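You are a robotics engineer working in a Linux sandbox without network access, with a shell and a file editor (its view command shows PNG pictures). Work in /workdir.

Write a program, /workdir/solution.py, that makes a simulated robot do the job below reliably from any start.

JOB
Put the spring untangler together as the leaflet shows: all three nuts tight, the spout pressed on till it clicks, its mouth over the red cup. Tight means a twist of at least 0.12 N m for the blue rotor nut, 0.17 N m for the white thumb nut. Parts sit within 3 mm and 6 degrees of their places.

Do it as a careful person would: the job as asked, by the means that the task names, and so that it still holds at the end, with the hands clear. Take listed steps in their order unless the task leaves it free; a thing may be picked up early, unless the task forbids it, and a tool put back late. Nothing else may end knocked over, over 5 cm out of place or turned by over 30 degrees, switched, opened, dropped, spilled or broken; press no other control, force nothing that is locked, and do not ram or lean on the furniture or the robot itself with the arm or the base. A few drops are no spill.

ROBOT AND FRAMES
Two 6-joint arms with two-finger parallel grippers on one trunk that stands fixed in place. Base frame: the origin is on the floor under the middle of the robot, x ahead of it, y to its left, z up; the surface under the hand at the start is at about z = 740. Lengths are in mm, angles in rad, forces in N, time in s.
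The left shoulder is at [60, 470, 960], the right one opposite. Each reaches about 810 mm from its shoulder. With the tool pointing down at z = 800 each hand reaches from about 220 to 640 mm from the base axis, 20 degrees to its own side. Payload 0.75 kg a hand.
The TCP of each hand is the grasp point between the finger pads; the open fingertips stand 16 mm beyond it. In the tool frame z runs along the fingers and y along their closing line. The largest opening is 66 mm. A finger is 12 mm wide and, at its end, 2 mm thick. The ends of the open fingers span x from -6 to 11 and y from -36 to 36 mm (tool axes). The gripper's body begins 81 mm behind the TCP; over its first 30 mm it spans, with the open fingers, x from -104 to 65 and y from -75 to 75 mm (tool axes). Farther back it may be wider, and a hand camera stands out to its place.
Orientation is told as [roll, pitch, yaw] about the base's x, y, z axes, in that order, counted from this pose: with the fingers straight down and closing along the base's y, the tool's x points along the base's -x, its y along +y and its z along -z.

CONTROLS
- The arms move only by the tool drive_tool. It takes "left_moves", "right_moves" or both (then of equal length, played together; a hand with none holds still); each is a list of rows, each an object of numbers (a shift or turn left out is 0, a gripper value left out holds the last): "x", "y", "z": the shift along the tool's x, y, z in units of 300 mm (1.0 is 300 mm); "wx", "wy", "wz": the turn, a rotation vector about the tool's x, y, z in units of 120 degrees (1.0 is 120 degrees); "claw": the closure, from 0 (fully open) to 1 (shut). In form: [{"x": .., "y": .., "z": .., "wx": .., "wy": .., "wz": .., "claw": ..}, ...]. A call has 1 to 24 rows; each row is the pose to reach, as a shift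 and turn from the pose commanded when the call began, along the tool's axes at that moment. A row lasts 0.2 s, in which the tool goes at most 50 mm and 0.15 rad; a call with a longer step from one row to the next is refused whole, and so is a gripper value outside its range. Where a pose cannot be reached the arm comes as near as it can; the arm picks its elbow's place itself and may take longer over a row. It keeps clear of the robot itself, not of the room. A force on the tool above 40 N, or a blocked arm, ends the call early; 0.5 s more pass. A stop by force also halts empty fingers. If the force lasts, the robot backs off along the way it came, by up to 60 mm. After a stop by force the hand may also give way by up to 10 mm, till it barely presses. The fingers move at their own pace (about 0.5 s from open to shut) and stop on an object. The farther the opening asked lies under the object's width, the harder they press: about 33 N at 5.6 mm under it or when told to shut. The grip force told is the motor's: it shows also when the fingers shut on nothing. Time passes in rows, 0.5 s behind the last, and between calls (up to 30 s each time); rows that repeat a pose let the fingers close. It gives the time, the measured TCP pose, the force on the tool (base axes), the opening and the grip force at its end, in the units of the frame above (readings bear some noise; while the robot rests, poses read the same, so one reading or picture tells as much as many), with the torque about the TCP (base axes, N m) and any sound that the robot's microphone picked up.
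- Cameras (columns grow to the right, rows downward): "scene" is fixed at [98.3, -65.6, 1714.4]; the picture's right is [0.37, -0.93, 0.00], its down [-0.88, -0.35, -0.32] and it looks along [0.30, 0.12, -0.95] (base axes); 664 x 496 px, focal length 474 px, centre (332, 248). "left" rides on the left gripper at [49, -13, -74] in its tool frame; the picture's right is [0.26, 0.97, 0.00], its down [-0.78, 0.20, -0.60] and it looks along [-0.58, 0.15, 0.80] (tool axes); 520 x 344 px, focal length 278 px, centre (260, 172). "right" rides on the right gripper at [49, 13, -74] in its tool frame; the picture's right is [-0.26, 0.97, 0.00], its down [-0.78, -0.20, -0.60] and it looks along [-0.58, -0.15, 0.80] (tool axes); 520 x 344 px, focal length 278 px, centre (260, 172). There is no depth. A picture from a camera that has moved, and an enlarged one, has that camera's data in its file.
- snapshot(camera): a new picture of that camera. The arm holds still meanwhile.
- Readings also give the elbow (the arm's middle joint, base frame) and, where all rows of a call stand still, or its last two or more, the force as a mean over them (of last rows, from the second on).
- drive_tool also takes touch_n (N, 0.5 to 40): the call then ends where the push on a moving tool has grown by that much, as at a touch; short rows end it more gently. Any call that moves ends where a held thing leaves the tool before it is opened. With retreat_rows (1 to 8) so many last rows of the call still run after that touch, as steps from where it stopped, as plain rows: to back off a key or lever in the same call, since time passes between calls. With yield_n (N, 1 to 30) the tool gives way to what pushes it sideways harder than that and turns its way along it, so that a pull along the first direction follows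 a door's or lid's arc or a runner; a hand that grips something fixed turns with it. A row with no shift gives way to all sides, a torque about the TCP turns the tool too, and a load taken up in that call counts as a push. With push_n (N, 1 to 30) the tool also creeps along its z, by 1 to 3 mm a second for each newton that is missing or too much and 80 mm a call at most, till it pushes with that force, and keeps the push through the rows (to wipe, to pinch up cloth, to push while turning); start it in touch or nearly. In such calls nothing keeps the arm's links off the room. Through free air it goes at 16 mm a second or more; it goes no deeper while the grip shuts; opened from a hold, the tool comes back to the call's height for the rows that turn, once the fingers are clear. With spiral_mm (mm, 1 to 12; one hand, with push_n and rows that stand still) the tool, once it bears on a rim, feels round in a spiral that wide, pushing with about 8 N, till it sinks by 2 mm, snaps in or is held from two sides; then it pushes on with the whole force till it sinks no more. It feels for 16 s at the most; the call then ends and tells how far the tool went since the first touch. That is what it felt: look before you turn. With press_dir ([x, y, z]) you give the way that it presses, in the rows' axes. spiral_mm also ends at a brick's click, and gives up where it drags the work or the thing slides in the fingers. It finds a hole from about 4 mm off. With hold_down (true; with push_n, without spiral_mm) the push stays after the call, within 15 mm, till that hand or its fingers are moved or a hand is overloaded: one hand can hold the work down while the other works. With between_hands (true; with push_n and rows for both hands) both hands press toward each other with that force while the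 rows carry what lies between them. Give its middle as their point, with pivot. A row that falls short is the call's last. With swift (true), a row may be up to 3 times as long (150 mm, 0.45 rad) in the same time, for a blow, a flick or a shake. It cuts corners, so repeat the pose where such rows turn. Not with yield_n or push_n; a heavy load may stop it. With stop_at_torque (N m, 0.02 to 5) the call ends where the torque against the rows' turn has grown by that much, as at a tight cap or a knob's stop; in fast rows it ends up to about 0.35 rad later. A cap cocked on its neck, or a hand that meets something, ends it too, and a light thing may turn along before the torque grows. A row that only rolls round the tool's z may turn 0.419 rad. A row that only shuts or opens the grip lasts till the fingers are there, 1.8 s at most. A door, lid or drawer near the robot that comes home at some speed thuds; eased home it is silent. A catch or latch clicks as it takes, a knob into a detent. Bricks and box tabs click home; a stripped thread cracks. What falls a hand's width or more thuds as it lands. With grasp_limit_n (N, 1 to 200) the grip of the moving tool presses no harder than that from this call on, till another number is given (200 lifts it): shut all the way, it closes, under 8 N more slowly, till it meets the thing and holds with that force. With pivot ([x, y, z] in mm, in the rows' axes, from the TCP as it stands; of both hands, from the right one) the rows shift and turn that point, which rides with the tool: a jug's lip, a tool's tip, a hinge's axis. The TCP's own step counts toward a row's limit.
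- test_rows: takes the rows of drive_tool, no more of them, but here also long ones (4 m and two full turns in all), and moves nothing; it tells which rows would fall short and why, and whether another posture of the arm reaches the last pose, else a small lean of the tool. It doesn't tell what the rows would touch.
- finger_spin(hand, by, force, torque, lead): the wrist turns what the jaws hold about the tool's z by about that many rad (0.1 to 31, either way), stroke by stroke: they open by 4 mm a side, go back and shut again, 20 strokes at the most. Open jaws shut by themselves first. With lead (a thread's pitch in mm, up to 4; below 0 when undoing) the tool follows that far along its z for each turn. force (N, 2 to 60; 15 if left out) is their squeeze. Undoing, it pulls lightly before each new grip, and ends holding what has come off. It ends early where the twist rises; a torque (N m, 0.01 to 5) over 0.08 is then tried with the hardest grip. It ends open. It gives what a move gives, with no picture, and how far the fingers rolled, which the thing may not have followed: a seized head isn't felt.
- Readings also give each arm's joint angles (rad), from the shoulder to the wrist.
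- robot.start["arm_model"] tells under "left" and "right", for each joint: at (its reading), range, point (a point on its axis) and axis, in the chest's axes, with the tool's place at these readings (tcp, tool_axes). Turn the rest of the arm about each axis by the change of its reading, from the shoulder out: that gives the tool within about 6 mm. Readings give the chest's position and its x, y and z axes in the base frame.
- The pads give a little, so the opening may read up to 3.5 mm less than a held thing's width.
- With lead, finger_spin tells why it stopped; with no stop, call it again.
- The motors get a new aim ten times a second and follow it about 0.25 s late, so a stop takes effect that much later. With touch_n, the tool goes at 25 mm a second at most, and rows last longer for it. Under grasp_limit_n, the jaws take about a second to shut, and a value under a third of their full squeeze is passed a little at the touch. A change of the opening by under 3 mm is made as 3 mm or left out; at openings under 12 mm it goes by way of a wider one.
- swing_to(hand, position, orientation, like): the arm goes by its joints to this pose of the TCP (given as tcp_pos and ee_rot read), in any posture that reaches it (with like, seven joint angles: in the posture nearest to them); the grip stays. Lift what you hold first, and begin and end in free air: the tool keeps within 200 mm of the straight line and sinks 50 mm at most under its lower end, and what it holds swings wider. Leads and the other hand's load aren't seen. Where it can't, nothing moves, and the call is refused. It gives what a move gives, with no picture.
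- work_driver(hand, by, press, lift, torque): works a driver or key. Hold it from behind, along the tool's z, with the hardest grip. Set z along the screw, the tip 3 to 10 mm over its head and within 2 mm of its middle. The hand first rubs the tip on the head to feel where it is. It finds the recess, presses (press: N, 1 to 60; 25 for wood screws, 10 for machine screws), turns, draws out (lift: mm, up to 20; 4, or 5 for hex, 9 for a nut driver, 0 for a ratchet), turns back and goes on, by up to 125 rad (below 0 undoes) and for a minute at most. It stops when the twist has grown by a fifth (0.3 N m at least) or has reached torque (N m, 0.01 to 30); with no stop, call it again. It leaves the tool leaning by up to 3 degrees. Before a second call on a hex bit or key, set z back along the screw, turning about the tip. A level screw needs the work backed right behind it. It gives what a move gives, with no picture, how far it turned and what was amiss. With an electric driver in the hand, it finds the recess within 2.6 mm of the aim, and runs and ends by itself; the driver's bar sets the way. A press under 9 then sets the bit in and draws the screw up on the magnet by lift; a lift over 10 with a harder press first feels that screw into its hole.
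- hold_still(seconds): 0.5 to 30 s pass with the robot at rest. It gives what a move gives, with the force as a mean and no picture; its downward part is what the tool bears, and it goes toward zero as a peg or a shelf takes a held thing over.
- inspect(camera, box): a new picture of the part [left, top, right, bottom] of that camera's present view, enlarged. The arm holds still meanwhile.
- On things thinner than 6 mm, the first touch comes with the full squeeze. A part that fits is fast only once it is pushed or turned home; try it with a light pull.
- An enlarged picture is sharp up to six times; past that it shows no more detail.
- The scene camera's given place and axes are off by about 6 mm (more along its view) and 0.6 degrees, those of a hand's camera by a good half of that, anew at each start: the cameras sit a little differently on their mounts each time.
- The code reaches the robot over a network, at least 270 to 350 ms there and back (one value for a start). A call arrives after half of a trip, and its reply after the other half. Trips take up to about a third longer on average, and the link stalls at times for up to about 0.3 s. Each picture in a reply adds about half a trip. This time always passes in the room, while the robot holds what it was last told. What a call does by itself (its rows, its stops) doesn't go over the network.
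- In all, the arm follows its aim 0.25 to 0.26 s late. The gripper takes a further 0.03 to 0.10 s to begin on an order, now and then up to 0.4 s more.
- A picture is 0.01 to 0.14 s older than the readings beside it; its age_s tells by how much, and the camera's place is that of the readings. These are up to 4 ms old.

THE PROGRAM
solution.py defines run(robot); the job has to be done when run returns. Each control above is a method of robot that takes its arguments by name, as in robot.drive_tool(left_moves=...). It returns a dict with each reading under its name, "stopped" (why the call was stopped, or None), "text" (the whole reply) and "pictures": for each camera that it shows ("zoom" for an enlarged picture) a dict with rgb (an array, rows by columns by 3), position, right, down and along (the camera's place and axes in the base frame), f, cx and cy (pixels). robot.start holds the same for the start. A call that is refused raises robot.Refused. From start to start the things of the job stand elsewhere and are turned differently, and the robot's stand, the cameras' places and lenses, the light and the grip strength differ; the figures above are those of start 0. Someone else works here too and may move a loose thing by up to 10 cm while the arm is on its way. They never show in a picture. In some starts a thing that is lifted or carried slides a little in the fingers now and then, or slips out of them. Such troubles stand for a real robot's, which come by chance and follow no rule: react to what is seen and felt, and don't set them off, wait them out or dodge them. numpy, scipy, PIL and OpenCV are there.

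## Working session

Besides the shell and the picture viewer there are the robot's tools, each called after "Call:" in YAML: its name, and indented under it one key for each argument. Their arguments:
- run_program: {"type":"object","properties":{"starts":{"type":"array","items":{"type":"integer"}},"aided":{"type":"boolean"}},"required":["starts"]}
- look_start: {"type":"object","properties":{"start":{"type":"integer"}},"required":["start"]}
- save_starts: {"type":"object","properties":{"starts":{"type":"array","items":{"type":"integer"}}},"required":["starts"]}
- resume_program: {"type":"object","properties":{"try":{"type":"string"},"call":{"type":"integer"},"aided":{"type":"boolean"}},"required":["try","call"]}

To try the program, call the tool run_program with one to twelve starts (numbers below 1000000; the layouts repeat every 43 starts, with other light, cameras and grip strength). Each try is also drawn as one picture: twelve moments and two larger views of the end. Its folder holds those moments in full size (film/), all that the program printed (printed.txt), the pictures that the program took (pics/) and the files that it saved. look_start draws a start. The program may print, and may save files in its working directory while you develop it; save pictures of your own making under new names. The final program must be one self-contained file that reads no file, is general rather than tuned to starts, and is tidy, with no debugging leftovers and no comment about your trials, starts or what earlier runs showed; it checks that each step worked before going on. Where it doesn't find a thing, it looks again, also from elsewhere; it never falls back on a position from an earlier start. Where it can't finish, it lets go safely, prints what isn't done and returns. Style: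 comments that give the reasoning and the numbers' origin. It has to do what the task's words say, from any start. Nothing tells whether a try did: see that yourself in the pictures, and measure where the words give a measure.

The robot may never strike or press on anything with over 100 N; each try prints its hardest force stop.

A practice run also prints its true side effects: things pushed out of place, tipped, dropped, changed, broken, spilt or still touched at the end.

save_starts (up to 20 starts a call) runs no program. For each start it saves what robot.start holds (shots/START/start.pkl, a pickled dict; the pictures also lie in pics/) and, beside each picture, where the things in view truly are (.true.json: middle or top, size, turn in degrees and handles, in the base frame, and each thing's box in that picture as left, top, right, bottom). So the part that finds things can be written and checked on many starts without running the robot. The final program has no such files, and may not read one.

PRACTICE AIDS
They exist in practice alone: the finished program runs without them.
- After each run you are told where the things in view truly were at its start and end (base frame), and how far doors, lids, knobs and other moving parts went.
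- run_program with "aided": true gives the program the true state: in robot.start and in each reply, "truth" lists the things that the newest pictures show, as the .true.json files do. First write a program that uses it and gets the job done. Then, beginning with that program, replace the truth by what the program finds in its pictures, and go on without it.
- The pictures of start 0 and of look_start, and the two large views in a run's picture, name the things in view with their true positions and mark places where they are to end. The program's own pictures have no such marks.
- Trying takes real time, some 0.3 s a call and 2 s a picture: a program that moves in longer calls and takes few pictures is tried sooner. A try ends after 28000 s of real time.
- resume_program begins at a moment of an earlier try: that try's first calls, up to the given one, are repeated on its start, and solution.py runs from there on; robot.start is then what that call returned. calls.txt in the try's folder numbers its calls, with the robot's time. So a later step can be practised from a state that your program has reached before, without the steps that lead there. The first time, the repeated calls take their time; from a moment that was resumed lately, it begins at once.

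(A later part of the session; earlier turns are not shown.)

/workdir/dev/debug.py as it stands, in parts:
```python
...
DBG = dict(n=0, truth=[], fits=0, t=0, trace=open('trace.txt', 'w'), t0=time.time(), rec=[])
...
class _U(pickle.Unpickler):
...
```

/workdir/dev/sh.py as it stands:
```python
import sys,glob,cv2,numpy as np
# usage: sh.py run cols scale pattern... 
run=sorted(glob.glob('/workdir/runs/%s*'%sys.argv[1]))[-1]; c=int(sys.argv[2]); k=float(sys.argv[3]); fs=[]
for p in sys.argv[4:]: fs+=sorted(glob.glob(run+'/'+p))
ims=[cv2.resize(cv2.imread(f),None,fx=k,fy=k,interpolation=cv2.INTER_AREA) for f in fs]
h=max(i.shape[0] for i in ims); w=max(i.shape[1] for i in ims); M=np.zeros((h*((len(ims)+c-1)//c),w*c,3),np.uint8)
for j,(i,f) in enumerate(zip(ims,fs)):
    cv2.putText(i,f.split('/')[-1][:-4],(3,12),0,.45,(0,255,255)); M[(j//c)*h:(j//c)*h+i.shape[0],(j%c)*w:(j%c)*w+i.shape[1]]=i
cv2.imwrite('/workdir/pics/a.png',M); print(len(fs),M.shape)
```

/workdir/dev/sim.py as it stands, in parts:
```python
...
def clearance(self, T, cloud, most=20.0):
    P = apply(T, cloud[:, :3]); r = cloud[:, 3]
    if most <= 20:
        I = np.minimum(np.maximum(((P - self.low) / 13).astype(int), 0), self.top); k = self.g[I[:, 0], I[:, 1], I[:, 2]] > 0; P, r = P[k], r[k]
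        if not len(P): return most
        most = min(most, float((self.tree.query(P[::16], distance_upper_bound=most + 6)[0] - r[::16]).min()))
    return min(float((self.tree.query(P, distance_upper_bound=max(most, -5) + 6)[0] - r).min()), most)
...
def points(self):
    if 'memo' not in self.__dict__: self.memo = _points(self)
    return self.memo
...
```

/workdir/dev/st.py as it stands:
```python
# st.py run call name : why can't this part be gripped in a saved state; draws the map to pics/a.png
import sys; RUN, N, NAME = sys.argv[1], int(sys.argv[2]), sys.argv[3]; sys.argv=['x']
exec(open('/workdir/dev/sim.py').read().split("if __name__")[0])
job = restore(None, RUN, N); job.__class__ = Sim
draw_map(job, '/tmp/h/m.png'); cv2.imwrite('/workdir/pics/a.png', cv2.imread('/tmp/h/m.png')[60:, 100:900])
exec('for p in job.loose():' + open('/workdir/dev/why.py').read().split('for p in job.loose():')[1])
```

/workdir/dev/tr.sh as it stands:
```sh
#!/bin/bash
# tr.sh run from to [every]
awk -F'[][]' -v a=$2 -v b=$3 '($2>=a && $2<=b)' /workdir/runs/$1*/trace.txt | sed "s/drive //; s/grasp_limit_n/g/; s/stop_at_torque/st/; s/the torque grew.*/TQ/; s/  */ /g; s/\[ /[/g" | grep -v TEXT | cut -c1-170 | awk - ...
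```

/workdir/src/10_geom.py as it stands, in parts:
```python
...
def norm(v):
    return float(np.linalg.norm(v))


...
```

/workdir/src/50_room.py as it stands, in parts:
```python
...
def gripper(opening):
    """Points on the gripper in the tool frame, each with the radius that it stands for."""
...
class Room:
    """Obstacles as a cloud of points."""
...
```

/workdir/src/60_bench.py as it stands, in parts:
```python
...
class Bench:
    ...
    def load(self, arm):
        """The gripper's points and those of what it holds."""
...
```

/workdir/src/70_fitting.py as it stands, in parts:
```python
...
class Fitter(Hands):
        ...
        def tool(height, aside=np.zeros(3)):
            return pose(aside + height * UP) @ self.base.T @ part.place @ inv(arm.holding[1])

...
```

```bash
cd /workdir && dev/tr.sh 029_start15 243 247 | cut -c1-120;  dev/tr.sh 029_start15 280 283 | cut -c1-120; dev/tr.sh 029_start10 734 737 | cut -c1-120; dev/tr.sh 029_start10 236 246 | cut -c1-135; export OMP_NUM_THREADS=1 OPENBLAS_NUM_THREADS=1; python3 - <<'EOF'
import pickle,numpy as np
np.set_printoptions(precision=2,suppress=True,linewidth=150)
for run,ns in (('029_start15',(244,248)),('029_start15',(281,283)),('029_start10',(735,738))):
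    for m in pickle.load(open('/workdir/runs/%s/moves.pkl'%run,'rb')):
        if ns[0]<=m[0]<=ns[1]+1: print(m[0],m[1],m[2],m[6],len(m[4]),m[8],m[9])
EOF
```

```text
[243] fit drum left f885 e0.41 p0.00 n110 [5.2 -2.07 -3.84] [-2.06 -0.1 0. ] [476.58 -54.36 784.8 ] 0.1s
[244] fit drum left f919 e0.00 p0.00 n0 [2.75 -2.56 -10.09] [-0.01 0.15 0. ] [458.79 -28.5 739.91] 0.2s
[244] # drawing the base by [-68. 156.] mm with the left hand
[245] l 2 [351.1 -12.7 989.4] F [-0.8 3.1 0.2] M [0.01 0.01 0.01] o 66.0 0.1 {'g': 200} 
[246] l 24 [447.5 2.3 1032.2] F [6.4 -5.8 1.2] M [0.19 0.09 -0.04] o 66.0 0.0 
[246] # drive_tool was refused: row 3 steps farther than a row can; nothing moved
[247] l 16 [250.2 398.9 1103.6] F [4.6 -1.2 2.1] M [-0.11 -0.18 -0.04] o 66.0 0.0 
[280] fit drum left f1070 e0.18 p0.65 n378 [-0.83 -0.07 1.5 ] [2.29 0.84 -0. ] [533.98 109.35 780.83] 0.2s
[280] # drawing the base by [-68. 156.] mm with the left hand
[281] l 2 [427.3 53.7 1018. ] F [-2.6 3.4 -0.6] M [0.04 0.1 0.01] o 66.0 0.0 {'g': 200} 
[282] l 24 [449.9 11.1 1037.7] F [-7.6 7.5 -3.3] M [-0.05 -0.17 0.07] o 66.0 0.1 
[282] # drive_tool was refused: row 8 steps farther than a row can; nothing moved
[283] l 15 [250.3 400.6 1103.2] F [3.5 -1.5 2. ] M [-0.12 -0.2 -0.03] o 66.0 0.0 
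[734] fit drum left f628 e0.68 p0.00 n199 [0.37 -0.53 -1.34] [-0.44 -0.06 -0. ] [442.12 122.48 810.66] 0.1s
[734] # seat drum 0.6764879499049529 0.0 199 [0.22 -0.46 -1.07 -0.44 -0.07 0. ]
[734] # STEP 6 put the lid on
[734] # moving the lid with the left hand
[735] l 2 [415.7 149. 942.6] F [5.1 -2.9 -1.6] M [0.08 0.25 -0.04] o 37.2 0.1 {'g': 200} 
[736] l 24 [533.9 129. 994.8] F [-9.3 5.2 -1.7] M [0.02 0.17 -0.06] o 37.2 0.1 
[736] # drive_tool was refused: row 20 steps farther than a row can; nothing moved
[737] l 14 [247.3 401.5 1101.9] F [3.7 -1.6 2.9] M [-0.12 -0.19 0.03] o 37.2 0.1 
[236] l 1 [505.5 35.2 858.7] F [-6.6 8.8 5.6] M [0.28 0.16 0. ] o 23.4 17.7 
[237] l 1 [505.5 35.3 858.7] F [-4.6 6.4 3.9] M [-0.07 -0.08 0.13] o 23.4 17.2 
[238] l 1 [505.1 34.9 858.8] F [-7.6 7.3 3.4] M [-0.22 -0.13 0.14] o 23.4 17.2 
[239] l 1 [504.5 34.3 859.1] F [-6.3 6.6 1.1] M [-0.06 -0.22 0.08] o 23.4 16.7 
[240] l 1 [503.2 34. 858.6] F [1.2 1.1 1.7] M [0.01 -0.23 0.02] o 23.4 17.4 
[240] home True 8
[241] fit base left f278 e0.76 p0.90 n142 [0.7 1.18 -0.15] [-0.08 -0.01 -0.3 ] [509.66 21.98 739.7 ] 0.2s
[242] l 6 [510.8 26.4 857.7] F [-19.3 18.7 19.1] M [0.14 0.01 0.23] o 23.7 18.0 
[243] l 2 [511.4 25.8 857.6] F [-14.8 15.3 20.1] M [0.25 0.26 0.21] o 23.4 17.2 
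[244] l 2 [513.2 24.4 857.3] F [-17.3 17.5 27.2] M [0.31 0.14 0.26] o 23.7 17.7 
[245] l 2 [512.9 24.9 857.7] F [-3.6 2.5 3.4] M [-0.1 -0.4 0.23] o 23.4 17.9 stopped in row 2 (left hand): the force on the tool passed
[245] home False 3
[246] l 2 [512.8 24.9 857.7] F [1.1 -1. 4.1] M [0.18 0.16 0. ] o 23.4 32.0 {'g': 200} 
247 left [ 0.79  0.63  0.8   0.27  1.27 -0.54] [ 0.33 -0.51  1.9   0.05  1.73  0.38] 35 travel recover
283 left [0.8  0.56 0.91 0.21 1.18 0.17] [ 0.32 -0.51  1.9   0.06  1.73  0.38] 32 travel recover
737 left [0.55 0.6  0.94 0.23 1.29 0.91] [ 0.32 -0.55  1.94  0.04  1.72  0.35] 34 travel recover
```

```bash
cd /workdir && dev/tr.sh 029_start14 974 994 | cut -c1-118 | grep -v home; dev/tr.sh 029_start14 1061 1070 | cut -c1-118 | grep -v home; python3 dev/sh.py 029_start14 4 0.7 'fits/097[5-9]_sp*' 'fits/098*_sp*' 'fits/099[0-3]_sp*' 'fits/106*_sp*'
```

```text
[974] r 5 [510.1 -220.4 779.3] F [3.9 2.8 -5.2] M [0.12 -0.2 -0.04] o 21.8 33.1 
[975] r 7 [508.7 -221.1 804.6] F [0.9 0.8 -4.9] M [0.14 -0.16 -0.08] o 21.7 33.3 
[976] fit spout right f443 e0.85 p0.73 n121 [0.08 -2.38 1.71] [0.12 0.11 0.2 ] [500.91 -213.48 793.41] 0.1s
[976] # passing the spout to the left hand
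[977] r 24 [355.9 -0.6 977.1] F [7.4 6.7 -0.8] M [-0.19 0.06 0.13] o 20.8 32.9 
[978] r 9 [280.4 42.2 1053.1] F [5.9 7.4 0.2] M [-0.09 0.04 0.06] o 20.8 32.8 
[979] fit spout right f443 e0.43 p0.78 n113 [1.11 -3.64 1.26] [3.72 -1.6 3.74] [282.46 46.96 1035.86] 0.1s
[980] fit spout right f406 e0.49 p0.79 n115 [1.07 -4.59 2.05] [4.42 -2.24 4.13] [281.96 48.02 1035.49] 0.1s
[981] l 2 [244.2 397.3 1103.2] F [0. -1.1 -0.2] M [0. -0.02 0.03] o 31.0 0.1 {'g': 200} 
[982] l 24 [262.7 145.8 1066.8] F [-0.1 1.2 3.1] M [0.12 0.12 -0.06] o 31.0 0.1 
[983] l 5 [238.4 109.9 1075.5] F [-0.6 -0.2 2.9] M [0.18 0.1 -0.03] o 31.0 0.0 
[984] l 2 [237.9 109.7 1074.8] F [0.6 0.1 2.5] M [0.15 0.2 -0.04] o 65.9 0.0 
[986] fit spout left f514 e0.53 p0.90 n152 [14.24 1.44 -9.84] [-2.3 -12.43 12.88] [277.76 31.03 1029.85] 0.1s
[987] l 2 [237.4 110.1 1073.8] F [0.2 1.2 -0.9] M [-0.26 -0.09 0.03] o 28.9 0.1 
[988] l 9 [254.2 77.9 1056.6] F [-4.7 3.8 -0.8] M [0.06 -0.15 0.17] o 28.9 0.1 
[989] l 2 [255.9 77.1 1058.3] F [-3. 2.8 0.3] M [0.05 -0.15 0.19] o 28.9 0.0 
[990] l 1 [256.8 76.9 1058.5] F [-1.2 2.5 0.8] M [-0.01 0.02 -0.21] o 28.9 0.1 
[991] l 2 [257.4 79.2 1060.6] F [1.1 -0.3 -3.1] M [-0.02 0.01 0.03] o 28.9 0.0 
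[992] fit spout left f514 e0.43 p0.70 n147 [0.77 0.69 3.68] [0.49 3.11 1.73] [276.32 37.06 1033.62] 0.1s
[993] fit spout left f359 e0.51 p0.91 n124 [2.73 16.5 32.18] [31.41 32.81 -9.49] [269. 52.27 1061.57] 0.1s
[993] # the hand has lost its way to the spout
[994] l 1 [256. 77.8 1062.7] F [-0.5 0.5 -1.8] M [-0.04 -0.07 0.19] o 28.9 0.0 
[1061] fit spout left f518 e0.54 p0.87 n156 [10.37 4.76 -7. ] [1.36 -7.6 -1.99] [345.68 6.08 1030.68] 0.1s
[1062] l 2 [304.4 68.7 1089.9] F [0.7 -2.8 3. ] M [0.21 0.07 0. ] o 28.9 0.1 
[1063] l 6 [322.3 44.3 1068.7] F [-4. 4. -1.4] M [-0.13 -0.17 0.1 ] o 28.9 0.0 
[1064] fit spout left f518 e0.48 p0.76 n156 [-1.18 -0.49 -0.03] [-1.69 0.48 0. ] [346.76 10.36 1032.39] 0.1s
[1065] l 7 [326.7 29.8 1054.9] F [-3.4 5.2 -1.5] M [0.08 0.12 -0.11] o 28.9 0.1 
[1066] l 3 [327.7 27.1 1055.9] F [-3.1 5.7 -2. ] M [0.08 0.11 -0.06] o 28.9 0.0 
[1067] l 2 [329.1 27.2 1055.9] F [-1.6 3. 0.5] M [0.22 0.07 -0.01] o 20.8 33.1 {'g': 200} 
[1068] l 2 [328.3 26.2 1056.2] F [-1.8 2.7 -0.7] M [0.14 0.03 -0.07] o 28.8 0.1 {'g': 200} 
[1069] l 6 [321.6 38.4 1072.1] F [5. -6.5 0.7] M [-0.19 -0.08 0.06] o 28.8 0.0 
[1070] l 5 [310.2 62.3 1097.2] F [1.9 -4.2 -0.1] M [-0.15 -0.16 0.08] o 28.8 0.1 
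[1070] # the fingers didn't close on the spout as they should
8 (482, 1456, 3)
```

View /workdir/pics/a.png

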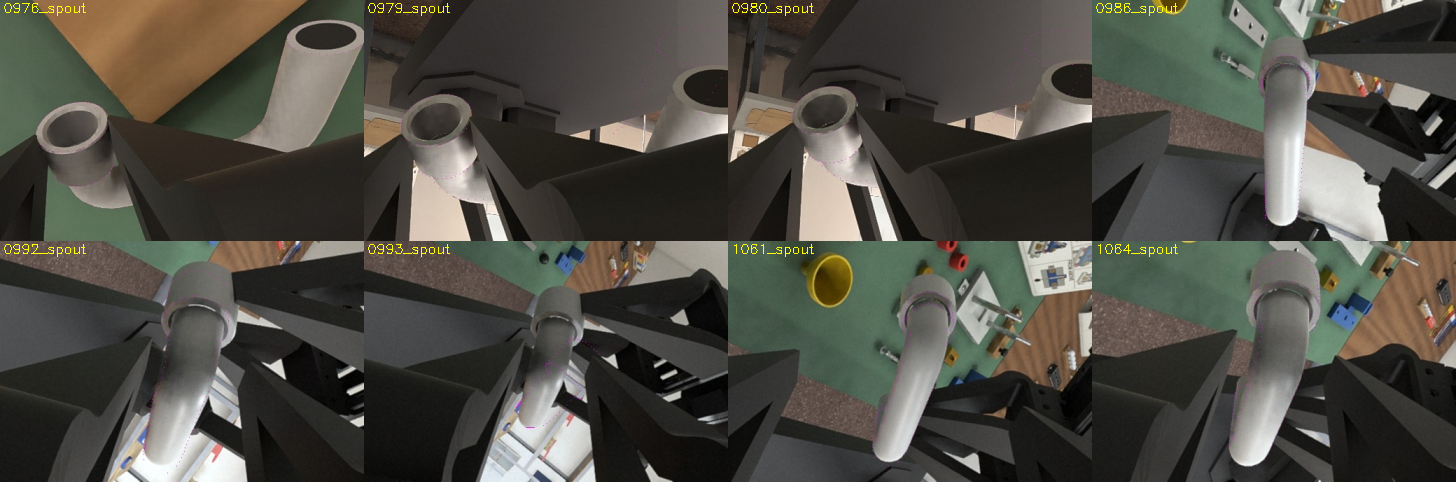

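```bash
cd /workdir && for r in 028_start12 028_start17 029_start10 029_start11 029_start13 029_start16 029_start18 029_start19; do echo "== $r"; awk '/passing the spout/{f=1} f&&/fit spout/{n++; if(n<=6) print} /STEP 12/{f=0}' runs/$r/trace.txt | sed 's/  */ /g; s/\[ /[/g; s/fit spout //; s/ f[0-9]* / /; s/ p[0-9.]* n[0-9]*//; s/\(\.[0-9]\)[0-9]\([] ]\)/\1\2/g' | awk '{NF-=4; print}' | cut -c1-70 | tr '\n' '|'; echo; done; grep -h "  press" runs/029_start1[0369]/log.txt | sed 's/  */ /g' | cut -c1-90
```

```text
== 028_start12
[866] right e0.5 [0.2 -0.5 0.4] [-2.8 -0.0 -0.3]|[871] left e0.8 [-0.3 1.4 3.5] [3.7 -0.7 0.2]|[875] left e0.7 [-0.5 0.7 0.1] [-0.0 -0.1 -0.1 ]|[883] right e0.7 [2.0 0.9 -0.6] [-1.3 1.3 0.3]|[884] left e0.8 [-1.0 1.0 1.1] [1.9 -0.2 -0.1 ] [317.1|[888] left e0.8 [0.3 -0.1 0.9] [-0.1 -0.9 -0.1]|
== 028_start17
[764] right e0.8 [-0.5 0.2 -0.0] [-0.0 -0.0 -0.1]|[770] left e0.7 [-3.0 0.1 4.0] [-1.2 0.1 0.0]|[773] left e0.7 [-2.0 0.1 2.7 ] [-0.0 1.0 0.0]|[781] right e0.8 [1.0 0.8 -0.0] [1.1 -1.1 0.4]|[782] left e0.7 [-2.0 -0.8 1.8] [-1.2 0.8 -0.0]|[787] left e0.7 [-1.1 -0.4 1.5] [0.0 -0.2 -0.1]|
== 029_start10
[1222] right e0.7 [1.0 -3.0 2.0] [-0.1 -0.0 0.1] [299.5|[1228] left e0.6 [-2.2 -2.3 8.4] [0.7 7.3 1.2]|[1231] left e0.4 [-0.4 0.1 0.7] [-1.6 -0.4 -0.7]|[1242] right e0.6 [1.8 0.4 -1.0] [0.2 -6.0 0.4]|[1243] left e0.7 [-1.1 -0.1 -0.7] [0.4 -0.6 -0.4]|[1247] left e0.6 [-0.8 -0.5 0.1] [-0.6 0.9 0.2]|
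== 029_start11
[949] left e0.7 [0.3 0.0 0.5] [0.5 -0.0 0.0]|[954] right e0.6 [10.5 -1.5 -6.3] [1.1 -16.7 4.6]|[957] right e0.5 [1.0 2.3 1.9] [0.3 2.3 -2.7]|[975] left e0.7 [0.6 1.7 1.0] [1.0 0.0 -1.3 ]|[980] right e0.6 [15.2 -4.9 -9.5] [-6.0 -23.2 1.3]|[986] right e0.3 [0.2 1.5 1.8] [3.8 1.8 -0.2]|
== 029_start13
[1018] right e0.7 [-0.7 -0.0 -0. ] [1.6 -0.3 0.0]|[1024] left e0.7 [-4.1 1.6 6.1] [-1.5 0.9 -0.7]|[1030] left e0.5 [-0.9 0.4 3.0] [-0.6 0.6 -0.2]|[1040] right e0.7 [-3.0 1.8 2.1] [2.9 -1.5 0.3]|[1041] left e0.7 [-1.0 -1.3 0.4] [-1.6 1.6 0.8]|[1045] left e0.7 [-0.3 -0.7 0.4 ] [-1. -1.6 -0.3]|
== 029_start16
[890] left e0.7 [0.7 1.3 0.1] [0.4 -0.0 0.1]|[896] right e0.8 [-0.4 0.4 3.0] [-1.8 -1.2 -0.3]|[901] right e0.8 [0.3 0.3 1.8] [-0.0 0.1 0.1]|[908] left e0.7 [0.7 0.8 0.5] [-1.1 1.1 1.5]|[909] right e0.9 [-0.1 0.2 1. ] [0.9 -0.8 -1.2]|[913] right e0.9 [-0.0 -0.3 0.9] [-0.0 -0.5 -0.1]|
== 029_start18
[855] right e0.7 [0.7 -0.6 1.0] [0.1 0.2 0.0]|[861] left e0.7 [-1.2 0.0 4.7] [0.0 0.1 0.0]|[865] left e0.7 [-1.0 0.1 1.6] [-0.5 -0.5 -0.1]|[872] right e0.7 [-0.0 2.1 -1.8] [0.1 0.6 0.5]|[873] left e0.8 [-0.7 -0.5 0.0] [-1.0 -1.8 -0.7 ]|[878] left e0.6 [-1.7 -0.1 1.4] [0.3 3.2 0.8] [454.0|
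== 029_start19
[918] right e0.7 [0.3 0.1 0.4] [-0.1 -0.0 0.0]|[923] left e0.7 [1.2 1.6 5.0] [-0.1 2.8 -0.3]|[927] left e0.7 [0.4 0.6 1.5 ] [0.1 -0.4 -0.2]|[936] right e0.7 [0.1 1.0 0.6] [1.4 -2.0 1.0]|[937] left e0.9 [0.2 0.1 0.5] [-0.9 -1.1 0.1]|[941] left e0.9 [-0.2 0.4 0.8] [0.3 -0.5 0.0] [397.6|
[1267 t2254] press 8 [-1.6 0.9 10.7] [-0.25 0.73 0.86 0.01 -0.02 -0.01]
[1268 t2255] press 12 [ 3.8 -4.3 18.3] [ 0.47 1.38 0.05 0.02 -0.02 -0.01]
[1054 t1912] press 8 [-5.1 3.9 14. ] [-0.63 1.32 1.79 0.01 0.01 -0. ]
[1055 t1913] press 12 [-5.5 2.5 17.4] [-1.04 1.47 1.77 0.01 0.02 -0.01]
[1056 t1914] press 16 [ 1.3 -4.7 20.5] [-1. 1.36 0.65 0.02 0.03 -0.01]
[923 t1676] press 8 [-1.7 -3.1 11.8] [ 0.27 -0.13 1.09 -0.01 -0.01 -0.01]
[958 t1672] press 8 [0.6 0.9 7.3] [ 1.14 0.42 1.96 0.01 -0.01 0.01]
[959 t1673] press 12 [ 2.8 -2.5 18.1] [ 1.18 0.36 1.6 0.01 -0.01 0.01]
[960 t1674] press 16 [-3.6 4.9 17.9] [ 1.25 0.44 1.66 0.02 -0.02 0.01]
[961 t1675] press 20 [-1.3 2.2 20.8] [ 1.81 0.75 1.45 0.02 -0.03 0.02]
[962 t1676] press 24 [ 3.8 -1.4 29.5] [ 1.5 0.26 0.37 0.02 -0.04 0.03]
```

```bash
cd /workdir && export OMP_NUM_THREADS=1 OPENBLAS_NUM_THREADS=1; ls runs/029_start11/film | tr '\n' ' '; grep -i "spring" runs/029_start11/*.txt | cut -c1-300 | head -3; cat > /tmp/d4.py <<'EOF'
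import sys; sys.argv=['x']
exec(open('/workdir/dev/sim.py').read().split("if __name__")[0])
f=sorted(glob.glob('/workdir/runs/029_start11/state_*.pkl'),key=lambda f:int(f.split('_')[-1][:-4]))
print([x.split('_')[-1] for x in f])
DBG['robot']=None; job=_U(open(f[2],'rb')).load(); P=job.clutter.points()
for c in ((530,-385),(530,-440),(473,-385)):
    k=np.linalg.norm(P[:,:2]-c,axis=1)<15; print(c,k.sum(),P[k,2].max() if k.any() else None)
S=np.array([(530,-385,z) for z in range(742,786,4)]+[(530,-440,z) for z in range(742,786,4)],float); R=Room(S)
for m in pickle.load(open('/workdir/runs/029_start11/moves.pkl','rb')):
    if m[1]=='right':
        arm=job.arms['right']; c=min(R.clearance(arm.tool(q),gripper(40)) for q in list(m[4][::2])+[m[6]])
        if c<19: print(m[0],round(c,1),m[8],m[9],arm.tool(m[6])[:3,3])
EOF
python3 /tmp/d4.py; python3 dev/st.py 029_start15 693 lid | head -5
```

```text
00_0s.png 01_49s.png 02_118s.png 03_182s.png 04_286s.png 05_445s.png 06_685s.png 07_844s.png 08_1044s.png 09_1288s.png 10_1680s.png 11_1986s.png ['0.pkl', '86.pkl', '142.pkl', '337.pkl', '377.pkl', '521.pkl', '564.pkl', '630.pkl', '718.pkl', '847.pkl', '881.pkl', '926.pkl', '1027.pkl', '1094.pkl']
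(530, -385) 41 794.0
(530, -440) 76 786.0
(473, -385) 101 800.0
1061 16.0 slide reach_for [ 558.47 -326.43  775.88]
lid [ 314.3  -308.59  762.  ] 179.99999203652956 grips 0
0 reachable; holds 84 of 84
```

View /workdir/pics/a.png

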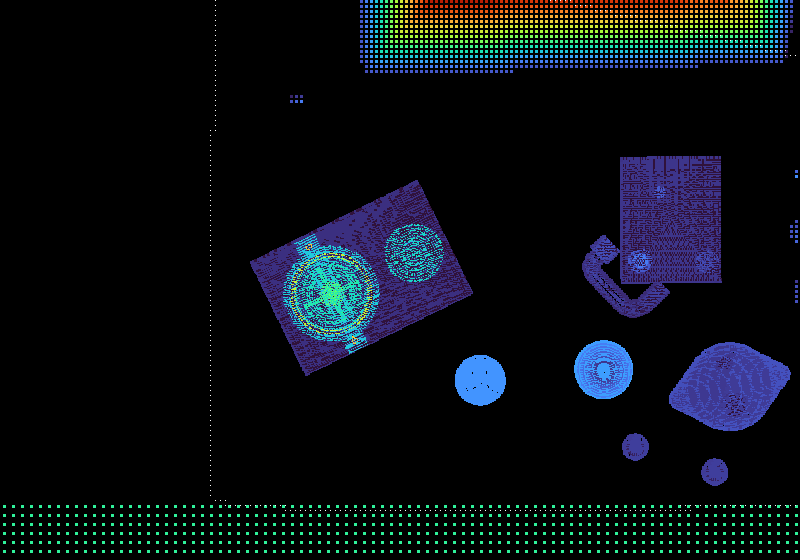

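```bash
cd /workdir && grep "fit lid" runs/029_start15/trace.txt | awk -F'[][]' '$2>=195 && $2<=244' | sed 's/  */ /g' | cut -c1-110; dev/tr.sh 029_start10 663 664 | cut -c1-120; grep "fit base\|#" runs/029_start10/trace.txt | awk -F'[][]' '$2>=790 && $2<=826' | sed 's/  */ /g' | cut -c1-100 | head -14;  dev/tr.sh 029_start11 233 234 | cut -c1-120; python3 - <<'EOF'
import cv2,glob,numpy as np
g=lambda p: sorted(glob.glob(p))
fs=g('runs/029_start15/fits/020[12]_lid*')+g('runs/029_start10/fits/066[34]_drum*')[-1:]+g('runs/029_start10/fits/08[01]*_base*')[:2]+g('runs/029_start11/fits/0234*')
ims=[cv2.resize(cv2.imread(f),(440,291)) for f in fs[:6]]; print(fs)
cv2.imwrite('pics/b.png',np.vstack([np.hstack(ims[:3]),np.hstack(ims[3:6])]))
EOF
```

```text
[195] fit lid right f333 e0.85 p0.28 n269 [-0.47 -0.64 0.35] [0.06 0.28 0.15] [ 320.85 -302.79 769.23] 0.2s
[201] fit lid right f545 e0.90 p0.10 n298 [2.22 3.69 0.89] [ 0.08 0.16 -0.73] [ 320.74 -296.42 739.61] 0.3s
[202] fit lid right f426 e0.93 p0.10 n297 [2.21 3.67 0.88] [ 0.09 0.2 -0.72] [ 320.74 -296.44 739.6 ] 0.4s
[226] fit lid scene f4071 e0.67 p0.84 n320 [ 9.64 -1.48 5.05] [-0.81 -0.68 16.45] [ 316.89 -304.25 756.95] 0.5
[227] fit lid scene f4071 e0.27 p0.99 n323 [ 3.41 -2.22 0.35] [ 0.01 0.74 -11.16] [599.1 326.64 761.65] 0.3s
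[228] fit lid scene f4071 e0.14 p0.68 n341 [-12.51 6. -3.91] [0.35 0.1 7.47] [515.74 323.7 736.09] 0.2s
[229] fit lid scene f4076 e0.25 p0.88 n329 [ 3.56 -3.21 -1.09] [-0.44 0.21 9.43] [581.94 199.34 738.91] 0.2s
[230] fit lid scene f4071 e0.22 p0.74 n341 [-5.61 6.17 -2.37] [-1.01 0.86 1.59] [595.55 345.05 737.63] 0.2s
[231] fit lid scene f4076 e0.20 p0.79 n302 [ 1.87 -3.93 -0.07] [-0.31 0.07 -1.92] [582.74 114.07 739.93] 0.3s
[663] fit drum left f566 e0.10 p0.00 n344 [-22.73 0.55 -0.39] [0. -0.27 0. ] [540.52 199.29 738.82] 0.2s
[664] fit drum left f488 e0.22 p0.00 n274 [-39.67 -3.09 -4.08] [-8.26 8.27 -0.01] [523.6 195.58 735.12] 0.2s
[664] # the drum isn't where it was
[792] fit base left f514 e0.00 p0.00 n0 [0. 0. 0.] [0. 0. 0.] [442.34 123.09 740. ] 0.0s
[794] fit base left f456 e0.97 p0.00 n52 [ 0.87 0.32 -0. ] [-0. 0. -0.92] [442.95 122.38 740. ] 0.1s
[798] fit base left f500 e0.98 p1.00 n21 [ 0.01 -0.04 -0.01] [ 0. -0. 0.03] [442.3 123.07 739.99] 0.
[813] fit base scene f2087 e0.68 p0.90 n1377 [ 1.48 2.29 -1.19] [ 0.26 -0.11 -9.8 ] [443.58 123.2 73
[815] fit base left f461 e0.92 p0.00 n51 [ 0.55 -1.31 0.01] [-0. 0.01 -0.09] [442.13 122.13 740.01] 
[818] fit base left f402 e0.79 p0.00 n69 [0.69 0.24 0.01] [-0. 0.01 -0.86] [443.63 122.53 740.01] 0.
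[819] fit base left f471 e0.79 p0.00 n48 [-0.02 0.04 -0. ] [-0. 0. 0.03] [443.73 122.61 740. ] 0.1s
[821] fit base left f485 e0.00 p0.00 n0 [0. 0. 0.] [0. 0. 0.] [443.69 122.58 740. ] 0.0s
[821] # the base is nowhere to be seen
[233] fit white nut left f897 e0.05 p0.00 n132 [-0.61 -1.21 0.01] [-0. -0.01 0. ] [378.14 56.21 740.01] 0.3s
[234] fit white nut left f604 e0.14 p0.88 n108 [35.83 5.16 13.55] [0.17 -2.44 -0.01] [414.58 62.59 753.55] 0.2s
[234] # the white nut isn't where it was
['runs/029_start15/fits/0201_lid.jpg', 'runs/029_start15/fits/0202_lid.jpg', 'runs/029_start10/fits/0664_drum.jpg', 'runs/029_start10/fits/0813_base.jpg', 'runs/029_start10/fits/0815_base.jpg', 'runs/029_start11/fits/0234_whitenut.jpg']
```

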